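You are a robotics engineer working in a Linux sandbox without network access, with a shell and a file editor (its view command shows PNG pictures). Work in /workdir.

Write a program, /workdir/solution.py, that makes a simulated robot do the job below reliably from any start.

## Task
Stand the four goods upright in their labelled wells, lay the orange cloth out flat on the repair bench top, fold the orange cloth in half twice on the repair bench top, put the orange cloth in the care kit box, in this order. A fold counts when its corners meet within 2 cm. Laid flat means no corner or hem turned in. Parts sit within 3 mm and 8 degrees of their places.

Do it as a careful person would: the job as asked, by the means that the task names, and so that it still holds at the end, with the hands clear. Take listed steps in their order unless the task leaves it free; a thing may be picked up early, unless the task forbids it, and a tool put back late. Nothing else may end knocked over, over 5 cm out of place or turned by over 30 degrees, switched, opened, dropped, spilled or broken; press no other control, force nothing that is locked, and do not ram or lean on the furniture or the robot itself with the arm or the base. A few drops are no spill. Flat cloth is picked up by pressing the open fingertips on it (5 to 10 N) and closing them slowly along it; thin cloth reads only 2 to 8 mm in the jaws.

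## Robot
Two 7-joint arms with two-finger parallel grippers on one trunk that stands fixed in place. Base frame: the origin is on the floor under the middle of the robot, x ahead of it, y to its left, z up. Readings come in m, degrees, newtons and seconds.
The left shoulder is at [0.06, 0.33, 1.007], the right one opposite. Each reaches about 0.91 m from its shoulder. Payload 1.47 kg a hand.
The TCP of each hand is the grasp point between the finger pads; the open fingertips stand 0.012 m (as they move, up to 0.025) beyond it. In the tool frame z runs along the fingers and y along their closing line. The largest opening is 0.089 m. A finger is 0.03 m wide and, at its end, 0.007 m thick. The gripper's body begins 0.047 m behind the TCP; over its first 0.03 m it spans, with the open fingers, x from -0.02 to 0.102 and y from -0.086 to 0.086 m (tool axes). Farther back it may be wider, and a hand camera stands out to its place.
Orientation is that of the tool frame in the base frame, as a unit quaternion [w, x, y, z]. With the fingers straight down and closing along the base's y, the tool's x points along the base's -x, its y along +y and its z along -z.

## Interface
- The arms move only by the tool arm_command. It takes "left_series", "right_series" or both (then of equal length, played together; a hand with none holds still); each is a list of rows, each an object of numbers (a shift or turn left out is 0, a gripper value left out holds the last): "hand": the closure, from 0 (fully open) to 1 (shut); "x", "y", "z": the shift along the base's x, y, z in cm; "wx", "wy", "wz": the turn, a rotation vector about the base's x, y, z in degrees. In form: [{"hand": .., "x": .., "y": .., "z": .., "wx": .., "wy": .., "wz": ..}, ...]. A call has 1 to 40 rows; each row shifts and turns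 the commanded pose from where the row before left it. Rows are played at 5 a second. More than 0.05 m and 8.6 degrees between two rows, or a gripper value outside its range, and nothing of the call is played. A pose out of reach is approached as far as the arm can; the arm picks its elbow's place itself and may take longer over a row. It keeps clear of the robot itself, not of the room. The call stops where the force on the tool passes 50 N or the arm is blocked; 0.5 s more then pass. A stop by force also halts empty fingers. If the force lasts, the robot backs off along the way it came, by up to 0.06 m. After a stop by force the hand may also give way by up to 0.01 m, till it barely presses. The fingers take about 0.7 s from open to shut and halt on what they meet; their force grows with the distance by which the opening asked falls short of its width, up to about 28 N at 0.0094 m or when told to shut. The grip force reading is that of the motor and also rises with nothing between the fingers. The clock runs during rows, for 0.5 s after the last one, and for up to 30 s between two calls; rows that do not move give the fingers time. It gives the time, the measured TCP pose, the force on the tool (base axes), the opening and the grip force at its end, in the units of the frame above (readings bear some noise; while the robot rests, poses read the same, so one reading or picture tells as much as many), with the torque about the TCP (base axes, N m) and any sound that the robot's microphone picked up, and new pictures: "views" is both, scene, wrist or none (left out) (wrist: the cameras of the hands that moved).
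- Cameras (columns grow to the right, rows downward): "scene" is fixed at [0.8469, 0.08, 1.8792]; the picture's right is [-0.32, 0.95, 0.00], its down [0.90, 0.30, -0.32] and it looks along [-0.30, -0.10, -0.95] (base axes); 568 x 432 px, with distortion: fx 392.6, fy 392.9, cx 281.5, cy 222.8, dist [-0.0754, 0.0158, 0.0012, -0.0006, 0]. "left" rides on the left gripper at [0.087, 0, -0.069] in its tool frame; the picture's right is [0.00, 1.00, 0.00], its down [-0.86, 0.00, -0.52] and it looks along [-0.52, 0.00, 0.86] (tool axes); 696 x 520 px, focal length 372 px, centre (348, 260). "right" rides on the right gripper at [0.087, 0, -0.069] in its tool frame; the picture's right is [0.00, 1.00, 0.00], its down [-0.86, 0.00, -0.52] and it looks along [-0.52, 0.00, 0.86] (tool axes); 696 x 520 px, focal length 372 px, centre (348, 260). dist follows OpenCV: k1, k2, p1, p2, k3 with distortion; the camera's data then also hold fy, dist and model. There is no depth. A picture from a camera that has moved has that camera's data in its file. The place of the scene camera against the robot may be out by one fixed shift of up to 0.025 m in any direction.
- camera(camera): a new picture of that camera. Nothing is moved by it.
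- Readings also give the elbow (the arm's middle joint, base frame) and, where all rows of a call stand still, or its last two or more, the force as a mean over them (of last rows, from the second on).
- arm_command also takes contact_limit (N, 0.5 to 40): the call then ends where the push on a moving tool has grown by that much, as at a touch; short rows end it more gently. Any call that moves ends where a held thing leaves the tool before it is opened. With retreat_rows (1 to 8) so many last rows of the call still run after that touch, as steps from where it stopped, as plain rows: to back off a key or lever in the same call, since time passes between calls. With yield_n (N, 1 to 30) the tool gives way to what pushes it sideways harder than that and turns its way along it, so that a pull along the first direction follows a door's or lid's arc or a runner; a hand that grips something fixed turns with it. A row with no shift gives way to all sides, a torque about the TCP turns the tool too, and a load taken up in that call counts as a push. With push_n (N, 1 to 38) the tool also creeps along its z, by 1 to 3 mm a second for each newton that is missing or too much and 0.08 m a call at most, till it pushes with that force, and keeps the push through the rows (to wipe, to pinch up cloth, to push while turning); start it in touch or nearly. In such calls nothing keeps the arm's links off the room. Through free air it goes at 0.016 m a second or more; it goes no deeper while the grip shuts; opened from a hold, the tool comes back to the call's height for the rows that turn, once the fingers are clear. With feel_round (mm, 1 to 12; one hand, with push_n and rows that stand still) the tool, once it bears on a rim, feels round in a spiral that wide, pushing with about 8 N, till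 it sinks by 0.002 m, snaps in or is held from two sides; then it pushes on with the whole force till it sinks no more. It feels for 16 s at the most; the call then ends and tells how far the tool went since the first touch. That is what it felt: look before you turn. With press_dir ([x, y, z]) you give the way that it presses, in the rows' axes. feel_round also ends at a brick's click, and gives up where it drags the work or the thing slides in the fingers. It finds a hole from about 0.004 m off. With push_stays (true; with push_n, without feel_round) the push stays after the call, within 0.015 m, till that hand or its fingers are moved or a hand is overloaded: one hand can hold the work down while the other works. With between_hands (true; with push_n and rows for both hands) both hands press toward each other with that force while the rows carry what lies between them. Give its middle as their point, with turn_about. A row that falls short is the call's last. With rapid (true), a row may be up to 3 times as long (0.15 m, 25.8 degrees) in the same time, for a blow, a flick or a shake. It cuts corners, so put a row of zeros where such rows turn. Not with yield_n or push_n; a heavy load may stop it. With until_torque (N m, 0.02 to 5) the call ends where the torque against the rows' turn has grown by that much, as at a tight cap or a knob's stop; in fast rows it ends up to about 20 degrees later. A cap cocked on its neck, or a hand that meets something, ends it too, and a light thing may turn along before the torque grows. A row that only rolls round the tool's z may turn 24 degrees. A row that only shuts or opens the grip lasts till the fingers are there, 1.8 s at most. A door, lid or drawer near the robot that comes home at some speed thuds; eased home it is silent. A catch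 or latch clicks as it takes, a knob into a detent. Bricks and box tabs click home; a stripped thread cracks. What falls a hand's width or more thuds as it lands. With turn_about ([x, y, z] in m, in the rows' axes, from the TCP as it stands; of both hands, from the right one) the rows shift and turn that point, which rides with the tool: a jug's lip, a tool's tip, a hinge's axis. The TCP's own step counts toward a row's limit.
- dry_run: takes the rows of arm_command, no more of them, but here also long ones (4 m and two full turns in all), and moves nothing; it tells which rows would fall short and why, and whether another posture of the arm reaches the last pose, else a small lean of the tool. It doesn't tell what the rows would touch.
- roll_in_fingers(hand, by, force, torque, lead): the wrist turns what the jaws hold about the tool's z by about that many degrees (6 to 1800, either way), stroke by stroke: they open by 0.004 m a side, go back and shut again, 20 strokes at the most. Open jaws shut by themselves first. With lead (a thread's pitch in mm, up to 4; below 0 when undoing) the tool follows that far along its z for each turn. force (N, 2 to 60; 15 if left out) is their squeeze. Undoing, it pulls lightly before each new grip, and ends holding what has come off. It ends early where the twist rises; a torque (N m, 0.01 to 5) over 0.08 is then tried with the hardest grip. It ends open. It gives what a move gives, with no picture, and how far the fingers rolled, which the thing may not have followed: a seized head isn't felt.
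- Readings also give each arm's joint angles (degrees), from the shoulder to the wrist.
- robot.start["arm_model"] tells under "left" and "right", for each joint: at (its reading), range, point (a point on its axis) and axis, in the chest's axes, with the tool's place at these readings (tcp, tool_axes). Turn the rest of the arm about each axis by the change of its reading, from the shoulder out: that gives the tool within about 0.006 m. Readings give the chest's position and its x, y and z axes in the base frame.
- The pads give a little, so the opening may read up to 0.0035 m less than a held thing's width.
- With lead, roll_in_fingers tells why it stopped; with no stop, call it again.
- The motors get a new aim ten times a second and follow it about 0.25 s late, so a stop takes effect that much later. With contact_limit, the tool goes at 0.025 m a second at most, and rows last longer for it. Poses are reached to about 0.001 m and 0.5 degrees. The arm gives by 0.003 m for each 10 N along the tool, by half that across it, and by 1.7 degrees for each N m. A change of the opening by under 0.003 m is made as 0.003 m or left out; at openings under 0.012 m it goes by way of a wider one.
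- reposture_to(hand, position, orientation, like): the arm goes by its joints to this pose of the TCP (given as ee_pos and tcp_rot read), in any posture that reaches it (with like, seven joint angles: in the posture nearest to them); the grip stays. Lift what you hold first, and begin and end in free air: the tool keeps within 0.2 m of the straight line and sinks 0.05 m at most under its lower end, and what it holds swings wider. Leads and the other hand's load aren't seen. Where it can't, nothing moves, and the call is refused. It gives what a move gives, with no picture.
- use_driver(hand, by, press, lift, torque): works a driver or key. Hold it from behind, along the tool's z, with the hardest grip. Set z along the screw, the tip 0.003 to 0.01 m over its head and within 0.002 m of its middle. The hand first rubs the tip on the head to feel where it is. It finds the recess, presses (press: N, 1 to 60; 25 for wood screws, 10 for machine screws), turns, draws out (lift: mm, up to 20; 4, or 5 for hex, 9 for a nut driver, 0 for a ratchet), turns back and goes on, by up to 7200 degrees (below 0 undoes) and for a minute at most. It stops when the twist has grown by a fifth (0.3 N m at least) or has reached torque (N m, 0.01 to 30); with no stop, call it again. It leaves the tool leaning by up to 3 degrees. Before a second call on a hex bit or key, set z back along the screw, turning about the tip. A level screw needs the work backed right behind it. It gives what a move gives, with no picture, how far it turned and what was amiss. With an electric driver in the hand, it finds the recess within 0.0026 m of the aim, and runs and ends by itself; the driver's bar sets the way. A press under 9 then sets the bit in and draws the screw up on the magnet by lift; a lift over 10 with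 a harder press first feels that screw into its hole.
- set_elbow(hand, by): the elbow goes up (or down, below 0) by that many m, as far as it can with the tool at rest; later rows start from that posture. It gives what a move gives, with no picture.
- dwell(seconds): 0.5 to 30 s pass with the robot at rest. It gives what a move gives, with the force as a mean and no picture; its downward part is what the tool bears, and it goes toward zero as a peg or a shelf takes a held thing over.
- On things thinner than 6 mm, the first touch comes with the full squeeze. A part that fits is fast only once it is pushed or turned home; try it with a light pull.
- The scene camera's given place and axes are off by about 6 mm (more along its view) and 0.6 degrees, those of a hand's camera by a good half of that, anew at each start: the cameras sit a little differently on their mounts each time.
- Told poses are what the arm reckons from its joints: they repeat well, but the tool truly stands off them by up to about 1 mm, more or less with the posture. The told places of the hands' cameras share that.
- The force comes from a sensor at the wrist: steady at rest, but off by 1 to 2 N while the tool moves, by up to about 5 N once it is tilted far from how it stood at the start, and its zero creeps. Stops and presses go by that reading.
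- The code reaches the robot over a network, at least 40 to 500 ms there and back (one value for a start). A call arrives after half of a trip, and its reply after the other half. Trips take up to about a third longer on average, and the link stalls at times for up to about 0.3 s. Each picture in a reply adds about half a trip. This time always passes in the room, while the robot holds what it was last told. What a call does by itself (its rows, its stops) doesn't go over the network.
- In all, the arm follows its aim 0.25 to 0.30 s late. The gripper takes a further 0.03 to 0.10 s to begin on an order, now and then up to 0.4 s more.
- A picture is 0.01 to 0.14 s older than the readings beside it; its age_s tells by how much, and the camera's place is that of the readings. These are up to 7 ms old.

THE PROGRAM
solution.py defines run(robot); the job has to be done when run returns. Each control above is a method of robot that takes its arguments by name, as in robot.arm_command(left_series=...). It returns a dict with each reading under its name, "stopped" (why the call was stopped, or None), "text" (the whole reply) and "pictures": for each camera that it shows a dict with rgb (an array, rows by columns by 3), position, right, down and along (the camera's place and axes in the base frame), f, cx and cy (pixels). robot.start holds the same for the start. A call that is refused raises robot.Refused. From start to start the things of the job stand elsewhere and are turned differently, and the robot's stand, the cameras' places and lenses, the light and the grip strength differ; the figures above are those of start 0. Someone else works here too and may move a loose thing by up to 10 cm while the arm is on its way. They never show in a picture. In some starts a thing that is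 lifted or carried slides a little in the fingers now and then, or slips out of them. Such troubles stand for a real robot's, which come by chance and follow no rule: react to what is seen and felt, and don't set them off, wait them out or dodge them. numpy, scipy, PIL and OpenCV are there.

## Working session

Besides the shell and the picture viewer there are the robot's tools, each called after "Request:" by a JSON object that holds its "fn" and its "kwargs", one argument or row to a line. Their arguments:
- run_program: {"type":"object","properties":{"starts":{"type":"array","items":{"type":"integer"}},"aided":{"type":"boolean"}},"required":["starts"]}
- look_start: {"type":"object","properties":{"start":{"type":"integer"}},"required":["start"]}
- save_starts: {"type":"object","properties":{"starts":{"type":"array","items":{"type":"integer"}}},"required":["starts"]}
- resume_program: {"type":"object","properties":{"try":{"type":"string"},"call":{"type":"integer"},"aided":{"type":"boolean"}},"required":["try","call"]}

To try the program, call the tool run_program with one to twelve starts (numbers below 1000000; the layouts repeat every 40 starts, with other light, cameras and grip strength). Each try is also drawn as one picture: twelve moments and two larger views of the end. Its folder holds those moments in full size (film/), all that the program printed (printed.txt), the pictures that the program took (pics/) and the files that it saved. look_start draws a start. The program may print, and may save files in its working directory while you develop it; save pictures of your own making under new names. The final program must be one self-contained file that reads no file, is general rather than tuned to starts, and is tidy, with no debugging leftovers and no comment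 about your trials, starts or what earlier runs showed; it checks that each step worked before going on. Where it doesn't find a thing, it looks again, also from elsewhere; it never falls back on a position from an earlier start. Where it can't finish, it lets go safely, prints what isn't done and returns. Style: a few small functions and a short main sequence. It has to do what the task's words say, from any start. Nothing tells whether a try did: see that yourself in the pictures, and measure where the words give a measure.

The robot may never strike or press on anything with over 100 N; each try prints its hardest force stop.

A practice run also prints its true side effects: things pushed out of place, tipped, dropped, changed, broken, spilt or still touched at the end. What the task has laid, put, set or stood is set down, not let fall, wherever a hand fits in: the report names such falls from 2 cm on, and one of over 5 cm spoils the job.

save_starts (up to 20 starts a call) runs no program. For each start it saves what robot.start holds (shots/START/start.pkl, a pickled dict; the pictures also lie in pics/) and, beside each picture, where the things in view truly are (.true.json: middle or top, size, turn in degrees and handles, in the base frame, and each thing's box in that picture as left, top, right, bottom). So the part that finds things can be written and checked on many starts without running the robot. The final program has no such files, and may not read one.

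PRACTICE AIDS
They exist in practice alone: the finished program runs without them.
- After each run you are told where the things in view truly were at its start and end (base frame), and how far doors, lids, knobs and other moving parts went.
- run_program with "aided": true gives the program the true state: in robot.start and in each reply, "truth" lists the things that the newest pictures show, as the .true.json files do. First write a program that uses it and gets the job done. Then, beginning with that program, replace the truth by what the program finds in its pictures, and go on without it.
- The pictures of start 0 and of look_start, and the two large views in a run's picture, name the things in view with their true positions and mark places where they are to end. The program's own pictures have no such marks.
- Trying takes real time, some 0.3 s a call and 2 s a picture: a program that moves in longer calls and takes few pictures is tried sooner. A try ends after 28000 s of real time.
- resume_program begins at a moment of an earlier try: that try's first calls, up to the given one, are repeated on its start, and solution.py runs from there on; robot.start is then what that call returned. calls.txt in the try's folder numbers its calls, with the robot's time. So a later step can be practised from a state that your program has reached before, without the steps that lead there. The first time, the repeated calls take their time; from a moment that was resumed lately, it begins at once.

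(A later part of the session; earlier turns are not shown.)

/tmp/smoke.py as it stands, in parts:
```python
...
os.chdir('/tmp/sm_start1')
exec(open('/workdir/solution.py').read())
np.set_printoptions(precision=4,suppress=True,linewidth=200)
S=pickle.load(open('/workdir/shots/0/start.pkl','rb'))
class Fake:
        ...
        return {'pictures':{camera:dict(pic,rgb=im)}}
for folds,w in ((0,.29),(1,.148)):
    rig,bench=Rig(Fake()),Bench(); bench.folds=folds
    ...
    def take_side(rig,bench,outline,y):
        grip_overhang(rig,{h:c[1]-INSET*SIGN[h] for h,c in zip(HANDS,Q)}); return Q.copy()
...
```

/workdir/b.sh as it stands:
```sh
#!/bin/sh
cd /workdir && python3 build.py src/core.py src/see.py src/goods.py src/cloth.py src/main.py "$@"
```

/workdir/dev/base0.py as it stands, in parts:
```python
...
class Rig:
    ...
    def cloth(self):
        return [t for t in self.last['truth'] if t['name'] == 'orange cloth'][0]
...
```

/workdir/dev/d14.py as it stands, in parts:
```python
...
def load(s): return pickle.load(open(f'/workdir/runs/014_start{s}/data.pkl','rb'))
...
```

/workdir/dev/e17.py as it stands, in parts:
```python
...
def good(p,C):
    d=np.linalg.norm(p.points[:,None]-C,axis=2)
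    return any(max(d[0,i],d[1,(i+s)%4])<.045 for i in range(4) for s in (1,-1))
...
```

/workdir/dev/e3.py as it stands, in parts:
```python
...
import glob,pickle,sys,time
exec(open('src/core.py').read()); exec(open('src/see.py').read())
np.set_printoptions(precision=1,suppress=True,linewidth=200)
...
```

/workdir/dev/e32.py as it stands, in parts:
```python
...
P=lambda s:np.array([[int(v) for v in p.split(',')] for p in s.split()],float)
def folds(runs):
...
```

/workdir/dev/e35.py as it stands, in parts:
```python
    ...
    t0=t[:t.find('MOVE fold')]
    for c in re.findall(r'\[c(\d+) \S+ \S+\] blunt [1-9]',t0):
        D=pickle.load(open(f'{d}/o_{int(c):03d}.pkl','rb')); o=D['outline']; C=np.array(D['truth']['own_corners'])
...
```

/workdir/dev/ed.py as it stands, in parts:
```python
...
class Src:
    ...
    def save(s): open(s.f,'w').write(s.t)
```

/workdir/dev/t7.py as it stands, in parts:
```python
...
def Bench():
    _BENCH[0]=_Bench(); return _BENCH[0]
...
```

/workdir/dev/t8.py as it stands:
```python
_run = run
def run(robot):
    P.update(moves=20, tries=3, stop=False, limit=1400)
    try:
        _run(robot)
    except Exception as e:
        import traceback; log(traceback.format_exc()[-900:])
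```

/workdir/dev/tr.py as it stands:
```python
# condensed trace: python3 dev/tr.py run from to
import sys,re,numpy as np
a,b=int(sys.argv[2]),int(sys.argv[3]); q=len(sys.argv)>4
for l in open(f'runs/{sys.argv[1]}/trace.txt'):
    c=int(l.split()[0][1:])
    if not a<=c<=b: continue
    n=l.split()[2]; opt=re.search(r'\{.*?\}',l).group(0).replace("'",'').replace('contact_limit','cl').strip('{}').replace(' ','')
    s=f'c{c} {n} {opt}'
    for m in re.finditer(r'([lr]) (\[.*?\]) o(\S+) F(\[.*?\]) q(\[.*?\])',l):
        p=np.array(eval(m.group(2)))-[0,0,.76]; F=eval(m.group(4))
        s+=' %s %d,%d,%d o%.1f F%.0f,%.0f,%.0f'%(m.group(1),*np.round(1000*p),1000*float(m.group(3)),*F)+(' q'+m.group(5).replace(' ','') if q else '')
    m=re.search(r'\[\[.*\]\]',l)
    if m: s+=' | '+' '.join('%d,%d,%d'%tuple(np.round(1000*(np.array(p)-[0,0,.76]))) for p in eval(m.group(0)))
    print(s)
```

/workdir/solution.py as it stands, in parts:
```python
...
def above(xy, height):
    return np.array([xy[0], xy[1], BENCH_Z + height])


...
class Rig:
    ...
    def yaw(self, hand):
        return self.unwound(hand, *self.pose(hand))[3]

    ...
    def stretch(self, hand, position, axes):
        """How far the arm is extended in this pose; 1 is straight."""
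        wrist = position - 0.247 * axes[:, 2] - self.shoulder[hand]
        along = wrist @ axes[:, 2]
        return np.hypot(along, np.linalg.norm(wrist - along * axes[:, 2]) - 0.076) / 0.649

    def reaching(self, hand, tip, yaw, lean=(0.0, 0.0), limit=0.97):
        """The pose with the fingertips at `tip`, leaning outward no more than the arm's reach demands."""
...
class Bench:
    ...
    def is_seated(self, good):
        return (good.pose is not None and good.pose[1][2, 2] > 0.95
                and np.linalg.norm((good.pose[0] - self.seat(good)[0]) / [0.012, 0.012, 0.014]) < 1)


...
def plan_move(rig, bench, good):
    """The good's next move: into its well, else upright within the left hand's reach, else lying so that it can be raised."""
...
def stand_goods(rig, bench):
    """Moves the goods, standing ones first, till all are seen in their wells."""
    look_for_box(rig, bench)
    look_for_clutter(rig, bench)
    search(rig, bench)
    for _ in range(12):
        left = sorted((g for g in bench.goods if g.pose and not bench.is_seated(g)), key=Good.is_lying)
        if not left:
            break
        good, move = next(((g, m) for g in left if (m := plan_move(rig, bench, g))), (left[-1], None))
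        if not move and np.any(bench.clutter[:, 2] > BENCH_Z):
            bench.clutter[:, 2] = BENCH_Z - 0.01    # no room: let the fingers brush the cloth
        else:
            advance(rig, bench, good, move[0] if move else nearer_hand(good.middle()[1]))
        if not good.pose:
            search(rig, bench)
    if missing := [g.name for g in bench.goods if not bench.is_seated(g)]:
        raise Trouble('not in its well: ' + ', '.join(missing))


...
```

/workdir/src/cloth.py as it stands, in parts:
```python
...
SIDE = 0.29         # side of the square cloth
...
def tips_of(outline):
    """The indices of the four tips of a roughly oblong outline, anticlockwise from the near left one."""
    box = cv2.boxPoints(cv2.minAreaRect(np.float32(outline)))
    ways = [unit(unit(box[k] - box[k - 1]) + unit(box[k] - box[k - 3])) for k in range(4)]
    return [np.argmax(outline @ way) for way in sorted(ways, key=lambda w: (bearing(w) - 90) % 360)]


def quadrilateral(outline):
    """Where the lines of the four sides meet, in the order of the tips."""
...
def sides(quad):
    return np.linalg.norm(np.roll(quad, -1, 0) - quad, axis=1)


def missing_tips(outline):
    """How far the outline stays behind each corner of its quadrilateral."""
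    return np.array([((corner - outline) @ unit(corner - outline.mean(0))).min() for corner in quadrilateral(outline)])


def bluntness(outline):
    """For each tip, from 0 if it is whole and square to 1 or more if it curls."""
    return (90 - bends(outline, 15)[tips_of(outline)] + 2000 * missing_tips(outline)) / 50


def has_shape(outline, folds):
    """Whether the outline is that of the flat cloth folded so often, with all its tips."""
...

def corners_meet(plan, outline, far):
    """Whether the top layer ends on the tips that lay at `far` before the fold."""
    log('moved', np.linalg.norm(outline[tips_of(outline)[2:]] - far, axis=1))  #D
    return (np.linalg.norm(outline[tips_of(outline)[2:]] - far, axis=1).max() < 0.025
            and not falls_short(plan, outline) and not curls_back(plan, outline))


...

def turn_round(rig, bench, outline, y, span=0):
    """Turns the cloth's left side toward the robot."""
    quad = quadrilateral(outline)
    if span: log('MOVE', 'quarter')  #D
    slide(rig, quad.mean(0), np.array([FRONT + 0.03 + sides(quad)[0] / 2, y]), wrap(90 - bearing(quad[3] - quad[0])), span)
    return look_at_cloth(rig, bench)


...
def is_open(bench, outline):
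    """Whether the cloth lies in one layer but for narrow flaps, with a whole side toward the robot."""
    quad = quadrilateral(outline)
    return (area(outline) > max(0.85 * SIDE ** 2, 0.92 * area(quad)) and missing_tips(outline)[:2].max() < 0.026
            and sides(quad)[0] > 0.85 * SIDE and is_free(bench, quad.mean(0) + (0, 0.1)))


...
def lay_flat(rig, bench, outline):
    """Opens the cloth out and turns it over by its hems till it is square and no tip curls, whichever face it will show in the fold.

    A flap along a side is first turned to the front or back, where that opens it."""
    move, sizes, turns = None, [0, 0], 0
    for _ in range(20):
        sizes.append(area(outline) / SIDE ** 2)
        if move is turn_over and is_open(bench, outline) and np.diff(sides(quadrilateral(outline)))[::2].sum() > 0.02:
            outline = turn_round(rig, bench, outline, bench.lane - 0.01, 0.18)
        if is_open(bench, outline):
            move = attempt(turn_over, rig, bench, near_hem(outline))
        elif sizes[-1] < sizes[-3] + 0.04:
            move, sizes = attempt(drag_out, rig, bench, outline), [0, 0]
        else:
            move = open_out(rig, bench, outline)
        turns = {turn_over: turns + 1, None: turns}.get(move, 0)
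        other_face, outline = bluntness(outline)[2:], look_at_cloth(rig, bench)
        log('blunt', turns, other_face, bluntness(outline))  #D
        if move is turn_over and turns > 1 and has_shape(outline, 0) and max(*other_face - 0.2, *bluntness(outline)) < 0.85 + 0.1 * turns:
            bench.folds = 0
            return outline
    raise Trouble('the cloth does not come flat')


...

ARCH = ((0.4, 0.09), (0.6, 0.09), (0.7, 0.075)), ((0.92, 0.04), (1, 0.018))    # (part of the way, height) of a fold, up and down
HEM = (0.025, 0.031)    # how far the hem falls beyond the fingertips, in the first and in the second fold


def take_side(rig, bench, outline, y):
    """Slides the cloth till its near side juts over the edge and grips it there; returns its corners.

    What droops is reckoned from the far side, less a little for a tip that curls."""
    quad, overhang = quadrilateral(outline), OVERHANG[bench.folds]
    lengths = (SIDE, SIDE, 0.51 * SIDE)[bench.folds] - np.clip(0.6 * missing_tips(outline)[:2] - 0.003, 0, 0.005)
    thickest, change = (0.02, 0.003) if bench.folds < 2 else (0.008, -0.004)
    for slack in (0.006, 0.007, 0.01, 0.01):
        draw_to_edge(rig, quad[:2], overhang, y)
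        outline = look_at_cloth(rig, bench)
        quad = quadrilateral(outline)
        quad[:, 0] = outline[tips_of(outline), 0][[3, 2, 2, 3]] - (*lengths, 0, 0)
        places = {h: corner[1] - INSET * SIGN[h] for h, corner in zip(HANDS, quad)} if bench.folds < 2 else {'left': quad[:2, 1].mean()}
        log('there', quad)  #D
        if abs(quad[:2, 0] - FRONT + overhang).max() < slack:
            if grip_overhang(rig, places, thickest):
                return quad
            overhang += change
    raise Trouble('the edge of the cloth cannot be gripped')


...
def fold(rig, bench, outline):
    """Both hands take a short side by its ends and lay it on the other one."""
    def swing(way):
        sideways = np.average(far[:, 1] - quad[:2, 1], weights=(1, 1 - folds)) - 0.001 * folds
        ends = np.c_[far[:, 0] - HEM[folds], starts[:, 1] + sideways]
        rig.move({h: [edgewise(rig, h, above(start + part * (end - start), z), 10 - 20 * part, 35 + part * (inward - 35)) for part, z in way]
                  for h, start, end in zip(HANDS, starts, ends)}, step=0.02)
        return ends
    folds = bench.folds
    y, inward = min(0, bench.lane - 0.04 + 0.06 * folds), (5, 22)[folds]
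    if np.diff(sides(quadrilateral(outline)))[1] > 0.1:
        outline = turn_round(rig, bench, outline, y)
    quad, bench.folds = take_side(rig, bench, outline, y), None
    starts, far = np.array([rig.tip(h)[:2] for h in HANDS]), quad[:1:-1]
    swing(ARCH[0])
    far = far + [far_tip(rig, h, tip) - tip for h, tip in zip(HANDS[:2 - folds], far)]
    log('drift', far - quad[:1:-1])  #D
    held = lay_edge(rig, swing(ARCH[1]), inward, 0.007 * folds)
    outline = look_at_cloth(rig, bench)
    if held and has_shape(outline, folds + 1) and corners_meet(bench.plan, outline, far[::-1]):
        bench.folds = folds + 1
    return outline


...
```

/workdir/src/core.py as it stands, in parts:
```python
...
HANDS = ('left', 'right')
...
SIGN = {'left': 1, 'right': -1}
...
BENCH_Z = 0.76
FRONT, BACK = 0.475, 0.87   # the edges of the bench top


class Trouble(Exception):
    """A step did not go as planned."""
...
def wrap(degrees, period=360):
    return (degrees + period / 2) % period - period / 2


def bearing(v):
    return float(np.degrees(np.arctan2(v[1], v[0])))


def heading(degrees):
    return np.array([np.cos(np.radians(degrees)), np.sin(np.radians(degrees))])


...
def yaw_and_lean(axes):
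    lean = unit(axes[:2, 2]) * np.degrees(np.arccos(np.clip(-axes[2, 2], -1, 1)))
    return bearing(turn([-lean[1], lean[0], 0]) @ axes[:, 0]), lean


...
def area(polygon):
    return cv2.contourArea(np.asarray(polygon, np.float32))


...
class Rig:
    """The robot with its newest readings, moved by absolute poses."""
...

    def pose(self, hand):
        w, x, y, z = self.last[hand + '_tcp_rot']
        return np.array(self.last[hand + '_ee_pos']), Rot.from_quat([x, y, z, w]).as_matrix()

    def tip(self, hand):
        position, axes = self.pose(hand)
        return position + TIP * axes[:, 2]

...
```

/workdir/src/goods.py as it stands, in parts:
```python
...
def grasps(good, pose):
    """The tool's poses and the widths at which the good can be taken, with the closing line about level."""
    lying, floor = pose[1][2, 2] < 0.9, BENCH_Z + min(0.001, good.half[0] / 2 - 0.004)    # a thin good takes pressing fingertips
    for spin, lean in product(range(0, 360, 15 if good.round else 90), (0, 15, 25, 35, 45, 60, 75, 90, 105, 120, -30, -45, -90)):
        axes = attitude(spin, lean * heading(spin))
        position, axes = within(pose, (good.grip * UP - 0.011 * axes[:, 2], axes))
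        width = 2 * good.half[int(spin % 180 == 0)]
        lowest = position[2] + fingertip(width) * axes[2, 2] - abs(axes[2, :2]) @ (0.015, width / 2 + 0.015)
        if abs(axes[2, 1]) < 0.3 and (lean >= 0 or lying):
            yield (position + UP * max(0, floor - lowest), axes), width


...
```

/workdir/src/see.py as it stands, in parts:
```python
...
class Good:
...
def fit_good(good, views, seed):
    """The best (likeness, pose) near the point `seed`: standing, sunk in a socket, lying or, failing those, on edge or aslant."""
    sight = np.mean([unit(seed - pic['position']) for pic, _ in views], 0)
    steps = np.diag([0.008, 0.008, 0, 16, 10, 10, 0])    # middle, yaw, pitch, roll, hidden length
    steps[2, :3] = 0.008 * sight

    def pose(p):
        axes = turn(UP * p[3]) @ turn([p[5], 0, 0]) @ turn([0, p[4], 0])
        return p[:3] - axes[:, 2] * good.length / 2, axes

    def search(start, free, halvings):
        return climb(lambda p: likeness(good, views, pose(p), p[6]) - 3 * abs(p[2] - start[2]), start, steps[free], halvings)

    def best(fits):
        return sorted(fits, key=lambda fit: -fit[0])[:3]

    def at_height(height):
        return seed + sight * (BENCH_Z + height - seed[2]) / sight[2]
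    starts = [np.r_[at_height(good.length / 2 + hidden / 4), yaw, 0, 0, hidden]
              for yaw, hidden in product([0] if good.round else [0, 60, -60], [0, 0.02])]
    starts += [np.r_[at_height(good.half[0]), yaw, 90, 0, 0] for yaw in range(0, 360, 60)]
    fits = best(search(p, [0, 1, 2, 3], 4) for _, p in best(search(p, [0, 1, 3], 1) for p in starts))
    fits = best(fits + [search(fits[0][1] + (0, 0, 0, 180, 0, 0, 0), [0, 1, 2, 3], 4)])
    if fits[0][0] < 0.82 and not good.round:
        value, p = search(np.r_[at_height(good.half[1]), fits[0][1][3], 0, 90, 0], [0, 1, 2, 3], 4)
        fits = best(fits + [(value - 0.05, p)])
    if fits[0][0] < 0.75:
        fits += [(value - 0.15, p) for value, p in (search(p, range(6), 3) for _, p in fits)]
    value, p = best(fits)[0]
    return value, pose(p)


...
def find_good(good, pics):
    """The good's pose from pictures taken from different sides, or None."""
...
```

```bash
cd /workdir && python3 - <<'E'
s=open('src/see.py').read()
a=s[s.index("    fits = best(fits + [search(fits[0][1] + (0, 0, 0, 180"):s.index("    if fits[0][0] < 0.75:")]
b='''    other_way = fits[0][1] + (0, 0, 0, 180, 0, 0, 0)
    fits = best(fits + [search(other_way + np.r_[shift * heading(other_way[3]), np.zeros(5)], [0, 1, 2, 3], 4) for shift in (0, 0.024)])
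    if fits[0][0] < 0.82:
        height, roll, handicap = (good.length / 2, 180, 0.15) if good.round else (good.half[1], 90, 0.05)
        value, p = search(np.r_[at_height(height), fits[0][1][3], 0, roll, 0], [0, 1, 2, 3], 4)
        fits = best(fits + [(value - handicap, p)])
'''
s=s.replace(a,b).replace("lying or, failing those, on edge or aslant.","lying or else on its head, on edge or aslant.")
open('src/see.py','w').write(s)
E
python3 dev/e3.py 044 043 042 2>&1 | tail -22
cat > /tmp/b.py <<'E'
import pickle
for f in 'core see goods cloth'.split(): exec(open(f'src/{f}.py').read())
def log(*a): pass
np.set_printoptions(precision=3,suppress=True,linewidth=200)
class R: start=pickle.load(open('shots/8/start.pkl','rb'))
rig,bench=Rig(R),Bench(); bench.box=np.array([.653,.281,0])
g=bench.goods[0]; g.pose=find_good(g,pickle.load(open('runs/044_start128/look_117.pkl','rb'))['pics'])
for i in range(4):
    m=plan_move(rig,bench,g); print(g.pose[0],g.pose[1][:,2],m and (m[0],yaw_and_lean(m[1][1])))
    if not m or bench.is_seated(g): break
    g.pose=m[3]
E
python3 /tmp/b.py
```

```text
042_start97/look_133 squeegee 0.91 [-0.4  0.4  5.9] 0 0
042_start99/look_023 spray 0.91 [ 1.5  1.9 -6.3] 0 0
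042_start99/look_118 squeegee 0.91 [-1.2 -0.4  5.8] 0 0
042_start99/look_134 squeegee 0.86 [-1.9 -0.9  5.9] 0 0
043_start113/look_024 squeegee 0.45 None 0 0
043_start115/look_027 squeegee 0.88 [-1.3  1.4  5.7] 0 0
043_start115/look_101 squeegee 0.90 [-0.2  0.5  5.4] 0 0
044_start122/look_125 squeegee 0.91 [-1.8  1.6  5.9] 0 0
044_start122/look_141 squeegee 0.85 [-1.7  0.6  5.1] 0 0
044_start122/look_411 squeegee 0.86 [0.9 0.6 6.2] 5 0
044_start126/look_061 brush 0.90 [ 2.1  0.9 -5.1] 0 0
044_start126/look_102 tube 0.88 [ 2.2  1.8 -8.8] 89 90
044_start126/look_117 spray 0.87 [ 1.2  1.9 -5.7] 0 0
044_start126/look_117 brush 0.90 [ 1.5  0.6 -5.7] 0 0
044_start128/look_185 spray 0.82 [-0.5  1.2 23. ] 180 0
044_start128/look_281 spray 0.82 [-0.2  1.2 22.7] 180 0
044_start130/look_467 squeegee 0.85 [0.3 0.  5.1] 0 0
044_start132/look_024 squeegee 0.57 [ 7.5 -2.4 -6. ] 0 0
brush 130 [86.1  0.8  0.7  2.   0.3] [93.5  2.4  3.2  5.7  0.4]
tube 177 [76.   0.8  0.7  1.3  0.3] [93.7  2.6  3.3  8.8  0.5]
squeegee 134 [87.7  1.   0.7  3.   0.3] [95.9  7.5  2.5  6.2  0.4]
spray 171 [86.8  0.6  0.7  2.5  0.3] [93.3  2.2  2.7 23.   0.7]
[0.761 0.101 0.856] [ 0.022  0.002 -1.   ] None
```

```bash
cd /workdir && sed -i 's/120, -30, -45, -90)):/120, -30, -45, -90, -120)):/' src/goods.py && python3 /tmp/b.py; grep -h "quarter" -A2 runs/04[2-4]*/log.txt | grep "cloth true" | cut -c1-120; grep -c . runs/044_start121/trace.txt; python3 dev/tr.py 044_start125 1 400 q | grep -i "push_n': 5" | head -5 | cut -c1-300
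```

```text
[0.761 0.101 0.856] [ 0.022  0.002 -1.   ] ('right', (80.69825415605163, array([11.192, 59.284])))
[ 0.608 -0.3    0.774] [-1.  0.  0.] ('left', (-1.106780830086934e-14, array([60., -0.])))
[0.753 0.359 0.764] [0. 0. 1.] ('left', (-1.4033418597069752e-14, array([15., -0.])))
[c254 t649 r1283] cloth true 768,80,1 784,-208,1 497,-179,1 545,109,1 open 0.9100 top 0.7790
[c254 t699 r1792] cloth true 728,-308,30 494,-258,1 533,-1,1 747,-52,12 open 0.8300 top 0.7900
[c178 t499 r1401] cloth true 788,120,3 735,-142,6 508,-110,1 564,170,1 open 0.8400 top 0.7790
[c317 t839 r2460] cloth true 532,122,1 500,-155,1 751,-210,3 797,56,4 open 0.8600 top 0.7790
[c182 t471 r1174] cloth true 546,110,1 705,33,2 708,-213,7 497,-182,1 open 0.8300 top 0.7810
340
```

```bash
cd /workdir && cat > dev/e36.py <<'E'
# corners by layer (relative to bottom) after fold 2, before grip, and in the box, in fold-2's frame
import sys; sys.path.insert(0,'dev')
from e32 import *
F={}
for f in folds(sys.argv[1:]): F.setdefault(f['d'],[]).append(f)
R=[]
for d,fs in F.items():
    if len(fs)<2 or fs[-1]['k']!=2: continue
    f1,f2=fs[-2:]; t=open(d+'/log.txt').read()
    if 'MOVE pack' not in t: continue
    Cs=[P(m) for m in re.findall(r'\] cloth true (.*) open',t[t.rfind('MOVE pack'):])]
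    if len(Cs)<3: continue
    top1=f1['B'][:,0]<600; top2=f2['B'][:,0]<600
    layer=np.where(top2,3-top1,top1); o=np.argsort(layer)
    a=(f2['C'][o]-f2['C'][o[0]])[1:,:2]; e=(Cs[-1][o]-Cs[-1][o[0]])[1:,:2]
    R.append(np.r_[a.ravel(),e.ravel(),(e-a).ravel()]); print('%4s'%d.split('start')[1],' ||'.join(' |'.join('%4d%4d'%tuple(p) for p in x) for x in (a,e,e-a)),'z',f2['C'][o,2],Cs[-1][o,2]-4)
print(np.round(np.mean(R,0),1)); print(np.round(np.std(R,0),1))
np.save('/tmp/R.npy',R)
E
python3 dev/e36.py 042 043 044
```

```text
 101   -6   1 |  -3  -1 |  -4   0 ||  -7   6 |  -5   5 |  -9   7 ||  -1   5 |  -2   6 |  -5   7 z [1. 2. 4. 4.] [1. 1. 3. 4.]
 102    1   7 |  17  17 |   7  21 ||  -2   7 |  11  20 |  -1  25 ||  -3   0 |  -6   3 |  -8   4 z [0. 1. 1. 3.] [0. 2. 1. 3.]
 103   -2   7 |  12   3 |   8   2 ||  -4  10 |   7  11 |   0  11 ||  -2   3 |  -5   8 |  -8   9 z [2. 2. 3. 4.] [1. 2. 3. 4.]
 104    2   0 |  -2 -13 |   2  -9 ||   1   4 |  -8 -11 |  -4   3 ||  -1   4 |  -6   2 |  -6  12 z [ 1.  1.  2. 12.] [1. 1. 3. 3.]
 105   -1   0 |   3  -3 |  -6   0 ||  -2   5 |   1   4 |  -9   4 ||  -1   5 |  -2   7 |  -3   4 z [1. 2. 4. 3.] [1. 1. 3. 3.]
 106   -5   2 |  11  -1 |   3   3 ||  -7   8 |   6   9 |  -5  11 ||  -2   6 |  -5  10 |  -8   8 z [1. 2. 1. 4.] [1. 1. 1. 2.]
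 107   -3   2 |  -2   4 | -10   9 ||  -4   6 |  -3   7 | -13  11 ||  -1   4 |  -1   3 |  -3   2 z [ 5.  6.  9. 10.] [1. 2. 5. 7.]
 108   -3   6 |   4  -2 |  -2  -2 ||  -3   9 |   3   6 |  -5   8 ||   0   3 |  -1   8 |  -3  10 z [4. 5. 6. 8.] [4. 6. 7. 8.]
  97   -1  -1 |   8  -1 |   0   0 ||  -2   1 |   3   4 |  -4   4 ||  -1   2 |  -5   5 |  -4   4 z [1. 2. 2. 4.] [1. 1. 2. 3.]
  98   -4   2 |   0  -5 |  -3  -3 ||  -4   6 |  -1   3 |  -6   4 ||   0   4 |  -1   8 |  -3   7 z [2. 2. 5. 6.] [1. 1. 4. 5.]
  99    0   1 |  -3  -1 |  -7   4 ||   0   2 |  -5   1 | -12   5 ||   0   1 |  -2   2 |  -5   1 z [1. 4. 5. 7.] [1. 5. 6. 8.]
 109   -4   0 |   2   5 |  -2   9 ||  -5   4 |  -3  12 |  -8  13 ||  -1   4 |  -5   7 |  -6   4 z [1. 2. 1. 8.] [1. 1. 1. 5.]
 111   -1  -4 |  10  -6 |   7  -9 ||   0   3 |  10   4 |   5   2 ||   1   7 |   0  10 |  -2  11 z [1. 2. 1. 3.] [1. 2. 1. 3.]
 112   -3   3 |   2   2 |  -5   3 ||  -4   8 |  -1  10 | -11  12 ||  -1   5 |  -3   8 |  -6   9 z [1. 1. 2. 3.] [1. 1. 1. 2.]
 113   -1   3 |   6   2 |  -3   0 ||  -1   8 |   2  11 |  -8   9 ||   0   5 |  -4   9 |  -5   9 z [1. 1. 1. 8.] [1. 1. 2. 7.]
 114    0  -8 |   1  -6 |  -4  -3 ||   1  -2 |  -2   4 | -12   5 ||   1   6 |  -3  10 |  -8   8 z [1. 4. 5. 6.] [1. 3. 3. 6.]
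 115    0   0 |  -1  -2 |  -5   2 ||  -1   3 |  -3   4 |  -9   6 ||  -1   3 |  -2   6 |  -4   4 z [1. 3. 4. 8.] [1. 3. 3. 7.]
 117   -2   6 |   0   5 |  -5   4 ||  -3   8 |  -1   7 | -10   7 ||  -1   2 |  -1   2 |  -5   3 z [11. 13. 15. 13.] [7. 7. 8. 6.]
 118    2   3 |   2   5 |  -6   8 ||   3   3 |   1   7 | -11   9 ||   1   0 |  -1   2 |  -5   1 z [ 1.  1. 10. 12.] [ 1.  1. 11.  9.]
 120   -1  -7 |  -3  -1 |  -7   0 ||   0  -1 |  -6   3 | -11   4 ||   1   6 |  -3   4 |  -4   4 z [ 4.  5.  6. 10.] [ 5.  8.  9. 12.]
 121    0 -19 |  -5 -21 | -23 -11 ||   4 -16 |  -4 -16 | -27  -4 ||   4   3 |   1   5 |  -4   7 z [ 1.  2.  3. 11.] [ 4.  2.  4. 10.]
 122   -1  -4 |  -4  -2 |  -8  -2 ||   1   0 |  -4   3 | -11   4 ||   2   4 |   0   5 |  -3   6 z [ 1.  4.  4. 10.] [1. 3. 3. 9.]
 123   -3   0 |  -1  -3 |  -7  -1 ||  -6   7 |  -5   6 | -14   8 ||  -3   7 |  -4   9 |  -7   9 z [1. 5. 5. 6.] [1. 4. 5. 5.]
 124   -2  -5 |  -3 -19 |   0 -14 ||   1  -2 |  -3 -11 |  -4  -6 ||   3   3 |   0   8 |  -4   8 z [4. 7. 3. 7.] [4. 4. 4. 9.]
 125   -5  -1 |   0 -10 | -15  -1 ||  -5   4 |   0   1 | -15   6 ||   0   5 |   0  11 |   0   7 z [2. 7. 7. 7.] [1. 2. 5. 3.]
 126   -1 -16 |   4 -23 |  -1  -6 ||   2 -12 |   4 -17 | -11   2 ||   3   4 |   0   6 | -10   8 z [ 6.  4.  7. 13.] [ 7.  3.  9. 14.]
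 127   -8  -4 | -16  -3 |  -6   1 ||  -9   0 | -15  -4 | -15   8 ||  -1   4 |   1  -1 |  -9   7 z [ 1.  2.  4. 13.] [ 1.  1.  3. 13.]
 129   -1  -2 |  -2   0 |  -7   3 ||  -1   3 |  -3   5 | -11   9 ||   0   5 |  -1   5 |  -4   6 z [1. 2. 3. 4.] [1. 2. 2. 4.]
 130    0 -11 |  14 -21 |  -5   4 ||  -1  -5 |  11 -15 | -16  10 ||  -1   6 |  -3   6 | -11   6 z [ 3. 15.  2. 11.] [ 3. 11.  3.  2.]
 131    2  -3 |  -5 -12 |  -4  -8 ||   3  -1 |  -5  -5 |  -9  -1 ||   1   2 |   0   7 |  -5   7 z [1. 1. 3. 4.] [1. 1. 3. 3.]
[-1.7 -1.4  1.5 -3.8 -3.9  0.1 -1.8  2.5 -0.6  2.3 -9.2  6.5 -0.1  3.9
 -2.1  6.  -5.3  6.4]
[2.3 6.  6.6 8.8 6.1 6.7 3.2 5.8 5.7 8.6 5.7 5.6 1.6 1.8 2.1 2.9 2.4 2.8]
```

```bash
cd /workdir && cat > dev/e37.py <<'E'
import sys,pickle; sys.path.insert(0,'dev')
from e32 import folds
import re
exec(open('src/core.py').read()); exec(open('src/see.py').read()); exec(open('src/cloth.py').read())
def log(*a): pass
X=[];N='len qlen bn bf mn mf nearx edge_len edge_mid fardx area truelen ovh_est hem'.split()
for f in folds(sys.argv[1:]):
    if f['k']!=1: continue
    d=f['d']; t=open(d+'/log.txt').read(); c0=max(int(c) for c in re.findall(r'\[c(\d+) \S+ \S+\] MOVE fold',t) if int(c)<f['cb'])
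    try: D=pickle.load(open(f'{d}/o_{c0:03d}.pkl','rb'))
    except Exception: continue
    o=D['outline']; A=1000*np.array(D['truth']['own_corners']); o2=pickle.load(open(f"{d}/o_{f['cb']:03d}.pkl",'rb'))['outline']
    T=1000*o[tips_of(o)]; q=1000*quadrilateral(o); b=bluntness(o); m=1000*missing_tips(o); T2=1000*o2[tips_of(o2)]; q2=1000*quadrilateral(o2)
    B=f['B']; far=B[:,0]>600
    for i,sel in enumerate([B[:,1]>B[:,1].mean(),B[:,1]<B[:,1].mean()]):
        if (far&sel).sum()!=1: continue
        bb=lambda K:f[K][far&sel][0]; tt=lambda K:f[K][~far&sel][0]
        y=tt('C')[0]-bb('C')[0]+f['Q'][3-i,0]+bb('F')[0]-bb('B')[0]-f['T'][i,0]
        X.append([np.linalg.norm(T[i]-T[3-i]),np.linalg.norm(q[i]-q[3-i]),b[i],b[3-i],m[i],m[3-i],T2[i,0],T2[3-i,0]-T2[i,0],q2[3-i,0]-q2[i,0],q2[3-i,0]-T2[3-i,0],area(o)/SIDE**2,np.linalg.norm((A[far&sel]-A[~far&sel])[0,:2]),475-f['Q'][i,0],tt('L')[2]-18,y])
X=np.array(X); y=X[:,-1]; print(len(y),y.mean(),y.std())
for k,n in enumerate(N):
    c=np.polyfit(X[:,k],y,1); print('%9s r=%.2f slope %.2f mean %.1f sd %.1f resid %.1f'%(n,np.corrcoef(X[:,k],y)[0,1],c[0],X[:,k].mean(),X[:,k].std(),(y-np.polyval(c,X[:,k])).std()))
from itertools import combinations
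res=[]
for ks in list(combinations([0,1,2,3,4,5,6,7,8,9,10,12],2))+list(combinations([0,1,2,3,4,5,6,7,8,9,10,12],3)):
    M=np.c_[X[:,ks]-X[:,ks].mean(0),np.ones(len(y))]; c=np.linalg.lstsq(M,y,rcond=None)[0]; res.append(((y-M@c).std(),[N[k] for k in ks],c.round(2).tolist()))
for n in (2,3):
    for r in sorted(r for r in res if len(r[1])==n)[:3]: print(r)
E
python3 dev/e37.py 039 041 042 043 044
```

```text
116 20.215517241379303 6.336465394680104
      len r=0.44 slope 0.79 mean 290.8 sd 3.5 resid 5.7
     qlen r=0.15 slope 0.35 mean 294.3 sd 2.8 resid 6.3
       bn r=-0.23 slope -5.33 mean 0.5 sd 0.3 resid 6.2
       bf r=0.15 slope 3.25 mean 0.4 sd 0.3 resid 6.3
       mn r=-0.29 slope -0.68 mean 4.7 sd 2.7 resid 6.1
       mf r=0.11 slope 0.24 mean 1.3 sd 2.9 resid 6.3
    nearx r=-0.16 slope -0.20 mean 460.9 sd 5.2 resid 6.3
 edge_len r=0.12 slope 0.14 mean 283.0 sd 5.3 resid 6.3
 edge_mid r=-0.12 slope -0.10 mean 284.2 sd 7.6 resid 6.3
    fardx r=0.02 slope 0.05 mean 0.6 sd 2.6 resid 6.3
     area r=0.37 slope 230.41 mean 1.0 sd 0.0 resid 5.9
  truelen r=0.28 slope 0.43 mean 292.5 sd 4.1 resid 6.1
  ovh_est r=0.13 slope 0.39 mean 20.8 sd 2.1 resid 6.3
      hem r=0.62 slope 0.68 mean 18.5 sd 5.8 resid 5.0
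(np.float64(5.412495005362565), ['len', 'ovh_est'], [0.96, 0.9, 20.22])
(np.float64(5.436525921765486), ['len', 'bf'], [0.91, 5.88, 20.22])
(np.float64(5.457292979673838), ['len', 'mf'], [0.94, 0.58, 20.22])
(np.float64(5.291504120689798), ['len', 'bf', 'ovh_est'], [1.01, 4.23, 0.68, 20.22])
(np.float64(5.317372569901391), ['len', 'mf', 'ovh_est'], [1.02, 0.39, 0.68, 20.22])
(np.float64(5.337452432409273), ['len', 'area', 'ovh_est'], [0.82, 100.42, 0.79, 20.22])
```

```bash
cd /workdir && cat >> dev/e37.py <<'E'
for nm,v in (('ovh_est',X[:,12]),('len',X[:,0]),('both',X[:,12]+X[:,0])):
    print(nm,'vs hem',np.corrcoef(v,X[:,13])[0,1].round(2),'vs y',np.corrcoef(v,y)[0,1].round(2))
print('left/right len',X[::2,0].mean(),X[1::2,0].mean(),'y',y[::2].mean(),y[1::2].mean(),'range',np.percentile(X[:,0],[0,5,95,100]))
Z=[]
for f in folds(sys.argv[1:]):
    if f['k']!=2: continue
    d=f['d']; t=open(d+'/log.txt').read(); c0=max(int(c) for c in re.findall(r'\[c(\d+) \S+ \S+\] MOVE fold',t) if int(c)<f['cb'])
    c1=min(int(c) for c in re.findall(r'\[c(\d+) \S+ \S+\] cloth true',t) if int(c)>c0)
    o=pickle.load(open(f'{d}/o_{c1:03d}.pkl','rb'))['outline']; T=1000*o[tips_of(o)]; far=f['B'][:,0]>600
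    if far.sum()!=2: continue
    b=lambda K:f[K][far].mean(0); tt=lambda K:f[K][~far].mean(0)
    Z.append([np.linalg.norm(T[0]-T[3]),np.linalg.norm(T[1]-T[2]),475-f['Q'][0,0],tt('C')[0]-b('C')[0]+f['Q'][3,0]+b('F')[0]-b('B')[0]-f['T'][0,0]])
Z=np.array(Z); print('fold2',len(Z),Z.mean(0),Z.std(0),np.corrcoef(Z.T)[3].round(2)); M=np.c_[Z[:,[0,2]]-Z[:,[0,2]].mean(0),np.ones(len(Z))]; c=np.linalg.lstsq(M,Z[:,3],rcond=None)[0]; print(c,(Z[:,3]-M@c).std())
E
python3 dev/e37.py 039 041 042 043 044 | tail -6
```

```text
ovh_est vs hem 0.14 vs y 0.13
len vs hem 0.39 vs y 0.44
both vs hem 0.48 vs y 0.52
left/right len 290.9672159663477 290.68222239961676 y 19.522413793103432 20.908620689655173 range [275.95631372 284.24150228 295.28913442 297.07305815]
fold2 53 [286.68364417 297.53277278  24.35660377  28.46981132] [3.18032677 2.42637922 2.00964743 5.70866884] [ 0.35 -0.02  0.16  1.  ]
[ 0.78951902  0.82130804 28.46981132] 5.107363774165066
```

```bash
cd /workdir && python3 - <<'E'
def edit(f,*pairs):
    s=open(f).read()
    for a,b in pairs:
        assert s.count(a)==1,(a,s.count(a))
        s=s.replace(a,b)
    open(f,'w').write(s)
edit('src/cloth.py',
('''ARCH = ((0.4, 0.09), (0.6, 0.09), (0.7, 0.075)), ((0.92, 0.04), (1, 0.018))    # (part of the way, height) of a fold, up and down
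HEM = (0.025, 0.031)    # how far the hem falls beyond the fingertips, in the first and in the second fold
''','''ARCH = ((0.4, 0.1), (0.55, 0.11), (0.7, 0.087)), ((0.92, 0.04), (1, 0.018))    # (part of the way, height) of a fold, up and down
'''),
('''    lengths = (SIDE, SIDE, 0.51 * SIDE)[bench.folds] - np.clip(0.6 * missing_tips(outline)[:2] - 0.003, 0, 0.005)
''','''    seen = sides(outline[tips_of(outline)])[[3, 1]].clip(SIDE - 0.007, SIDE + 0.007) if outline[:, 0].min() > FRONT else SIDE
    lengths = (seen - 0.001, SIDE, 0.51 * SIDE)[bench.folds] - np.clip(0.6 * missing_tips(outline)[:2] - 0.003, 0, 0.005)
'''),
('''weights=(1, 1 - folds)) - 0.001 * folds
        ends = np.c_[far[:, 0] - HEM[folds], starts[:, 1] + sideways]
''','''weights=(1, 1 - folds))
        ends = np.c_[far[:, 0] - hems, starts[:, 1] + sideways]
'''),
('''    starts, far = np.array([rig.tip(h)[:2] for h in HANDS]), quad[:1:-1]
''','''    starts, far, hems = np.array([rig.tip(h)[:2] for h in HANDS]), quad[:1:-1], FRONT + 0.0025 - quad[:2, 0]
'''),
('''def corners_meet(plan, outline, far):''','''def corners_meet(plan, outline, far, slack):'''),
('''axis=1).max() < 0.025
''','''axis=1).max() < slack
'''),
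('''corners_meet(bench.plan, outline, far[::-1]):''','''corners_meet(bench.plan, outline, far[::-1], (0.033, 0.025)[folds]):'''),
('''def turn_round(rig, bench, outline, y, span=0):
    """Turns the cloth's left side toward the robot."""''','''def turn_round(rig, bench, outline, y, span=0, side='left'):
    """Turns that side of the cloth toward the robot."""'''),
('''wrap(90 - bearing(quad[3] - quad[0])), span)''','''wrap(90 * SIGN[side] - bearing(quad[3] - quad[0])), span)'''),
('''    A flap along a side is first turned to the front or back, where that opens it."""''',
 '''    A flap along a side, or a far tip that is tucked under, is first turned to the front, where that opens it."""'''),
('''        sizes.append(area(outline) / SIDE ** 2)
        if move is turn_over and is_open(bench, outline) and np.diff(sides(quadrilateral(outline)))[::2].sum() > 0.02:
            outline = turn_round(rig, bench, outline, bench.lane - 0.01, 0.18)
''','''        rig.check_time()
        sizes.append(area(outline) / SIDE ** 2)
        if move is turn_over and is_open(bench, outline):
            right, left = bluntness(outline)[2:]
            if max(right, left) > 0.95 or np.diff(sides(quadrilateral(outline)))[::2].sum() > 0.02:
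                outline = turn_round(rig, bench, outline, bench.lane - 0.01, 0.18, 'right' if right > max(left, 0.95) else 'left')
'''))
edit('src/core.py',
('''FRONT, BACK = 0.475, 0.87   # the edges of the bench top
''','''FRONT, BACK = 0.475, 0.87   # the edges of the bench top
PATIENCE = 1800     # seconds after which a step that keeps failing is given up
'''),
('''    def pose(self, hand):
''','''    def check_time(self):
        if self.last['time_s'] - self.robot.start['time_s'] > PATIENCE:
            raise Trouble('it takes too long')

    def pose(self, hand):
'''))
edit('src/goods.py',
('''        if not left:
            break
''','''        if not left:
            break
        rig.check_time()
'''))
E
grep -h "blunt 1" runs/044_start121/log.txt | head -2; ./b.sh dev/t8.py && python3 /tmp/smoke.py; ./b.sh --final && wc solution.py && grep -n "log\b\|#D\|snap\|P\[" solution.py | head; cp src/cloth.py dev/cloth_v12.py
```

```text
[c199 t548 r1461] blunt 1 [4.0282, 0.8194] [0.8202, 0.4974, 0.1678, 1.0165]
ends [ 0.7115  0.0916  0.7115 -0.1596]
ends [ 0.7115  0.0206  0.7115 -0.0886]
['[c0 t0 r1] drift [[-0.005, 0.006], [-0.005, 0.006]]\n', '[c0 t0 r1] drift [[-0.005, 0.006], [-0.005, 0.006]]\n']
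 1454  9514 73744 solution.py
```

```bash
cd /workdir && python3 - <<'E'
s=open('src/cloth.py').read()
a="            right, left = bluntness(outline)[2:]\n"
assert a in s
open('src/cloth.py','w').write(s.replace(a,"            right, left = bluntness(outline)[2:] * has_shape(outline, 0)\n"))
E
./b.sh --final && cp solution.py dev/final_v12.py && cp src/cloth.py dev/cloth_v12.py
cat > /tmp/smoke2.py <<'E'
import pickle
exec(open('/workdir/solution.py').read())
np.set_printoptions(precision=3,suppress=True,linewidth=200)
s=open('/tmp/smoke.py').read(); exec(s[s.index("S=pickle"):s.index("for folds,w")])
load=lambda st,c:pickle.load(open(f'/workdir/runs/044_start{st}/o_{c:03d}.pkl','rb'))['outline']
import re
for st in (121,132):
    cs=[int(c) for c in re.findall(r'\[c(\d+) \S+ \S+\] blunt [1-9]',open(f'/workdir/runs/044_start{st}/log.txt').read())]
    good=[int(c) for c in re.findall(r'\[c(\d+) \S+ \S+\] blunt [1-9]',open('/workdir/runs/044_start129/log.txt').read())]
    seq=[load(st,cs[0]),load(129,good[0]),load(129,good[1])]
    rig,bench=Rig(Fake()),Bench(); bench.box=np.array([.65,.28,0]); bench.lane=-.045
    rig.rest = {h: rig.reaching(h, above((0.6, bench.lane + 0.33 * SIGN[h]), 0.3), 0) for h in HANDS}
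    look_at_cloth=lambda rig,bench: seq.pop(0)
    _s=slide
    def slide(rig,*a): print('slide',a); _s(rig,*a); print('   ',[(rig.tip(h),round(rig.yaw(h)),round(rig.stretch(h,*rig.pose(h)),2)) for h in HANDS])
    o=lay_flat(rig,bench,load(129,good[0])); print(bench.folds)
    look_at_cloth=lambda rig,bench: o-(o[:,0].max()-.746,0)
    print(take_side(rig,bench,o,-.08)); slide=_s
E
python3 /tmp/smoke2.py
```

```text
slide (array([ 0.565, -0.071]), array([ 0.523, -0.075]), 1.1570227006386062, np.float64(0.18))
    [(array([0.522, 0.015, 0.82 ]), 81, np.float64(0.72)), (array([ 0.524, -0.165,  0.82 ]), -79, np.float64(0.63))]
slide (array([ 0.641, -0.057]), array([ 0.651, -0.055]), 89.95949639116674, 0.18)
    [(array([0.587, 0.009, 0.82 ]), 125, np.float64(0.81)), (array([ 0.715, -0.119,  0.82 ]), -35, np.float64(0.93))]
slide (array([ 0.565, -0.071]), array([ 0.523, -0.075]), 1.1570227006386062, np.float64(0.18))
    [(array([0.522, 0.015, 0.82 ]), 81, np.float64(0.72)), (array([ 0.524, -0.165,  0.82 ]), -79, np.float64(0.63))]
0
slide (array([ 0.564, -0.069]), array([ 0.527, -0.08 ]), 1.067398952549297, np.float64(0.18))
    [(array([0.526, 0.01 , 0.82 ]), 81, np.float64(0.72)), (array([ 0.528, -0.17 ,  0.82 ]), -79, np.float64(0.64))]
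[[ 0.452  0.079]
 [ 0.451 -0.214]
 [ 0.74  -0.219]
 [ 0.744  0.073]]
slide (array([ 0.565, -0.071]), array([ 0.523, -0.075]), 1.1570227006386062, np.float64(0.18))
    [(array([0.522, 0.015, 0.82 ]), 81, np.float64(0.72)), (array([ 0.524, -0.165,  0.82 ]), -79, np.float64(0.63))]
slide (array([0.635, 0.002]), array([ 0.651, -0.055]), -91.05084491502073, 0.18)
    [(array([0.715, 0.008, 0.82 ]), 34, np.float64(0.97)), (array([ 0.586, -0.118,  0.82 ]), -126, np.float64(0.74))]
slide (array([ 0.565, -0.071]), array([ 0.523, -0.075]), 1.1570227006386062, np.float64(0.18))
    [(array([0.522, 0.015, 0.82 ]), 81, np.float64(0.72)), (array([ 0.524, -0.165,  0.82 ]), -79, np.float64(0.63))]
0
slide (array([ 0.564, -0.069]), array([ 0.527, -0.08 ]), 1.067398952549297, np.float64(0.18))
    [(array([0.526, 0.01 , 0.82 ]), 81, np.float64(0.72)), (array([ 0.528, -0.17 ,  0.82 ]), -79, np.float64(0.64))]
[[ 0.452  0.079]
 [ 0.451 -0.214]
 [ 0.74  -0.219]
 [ 0.744  0.073]]
```

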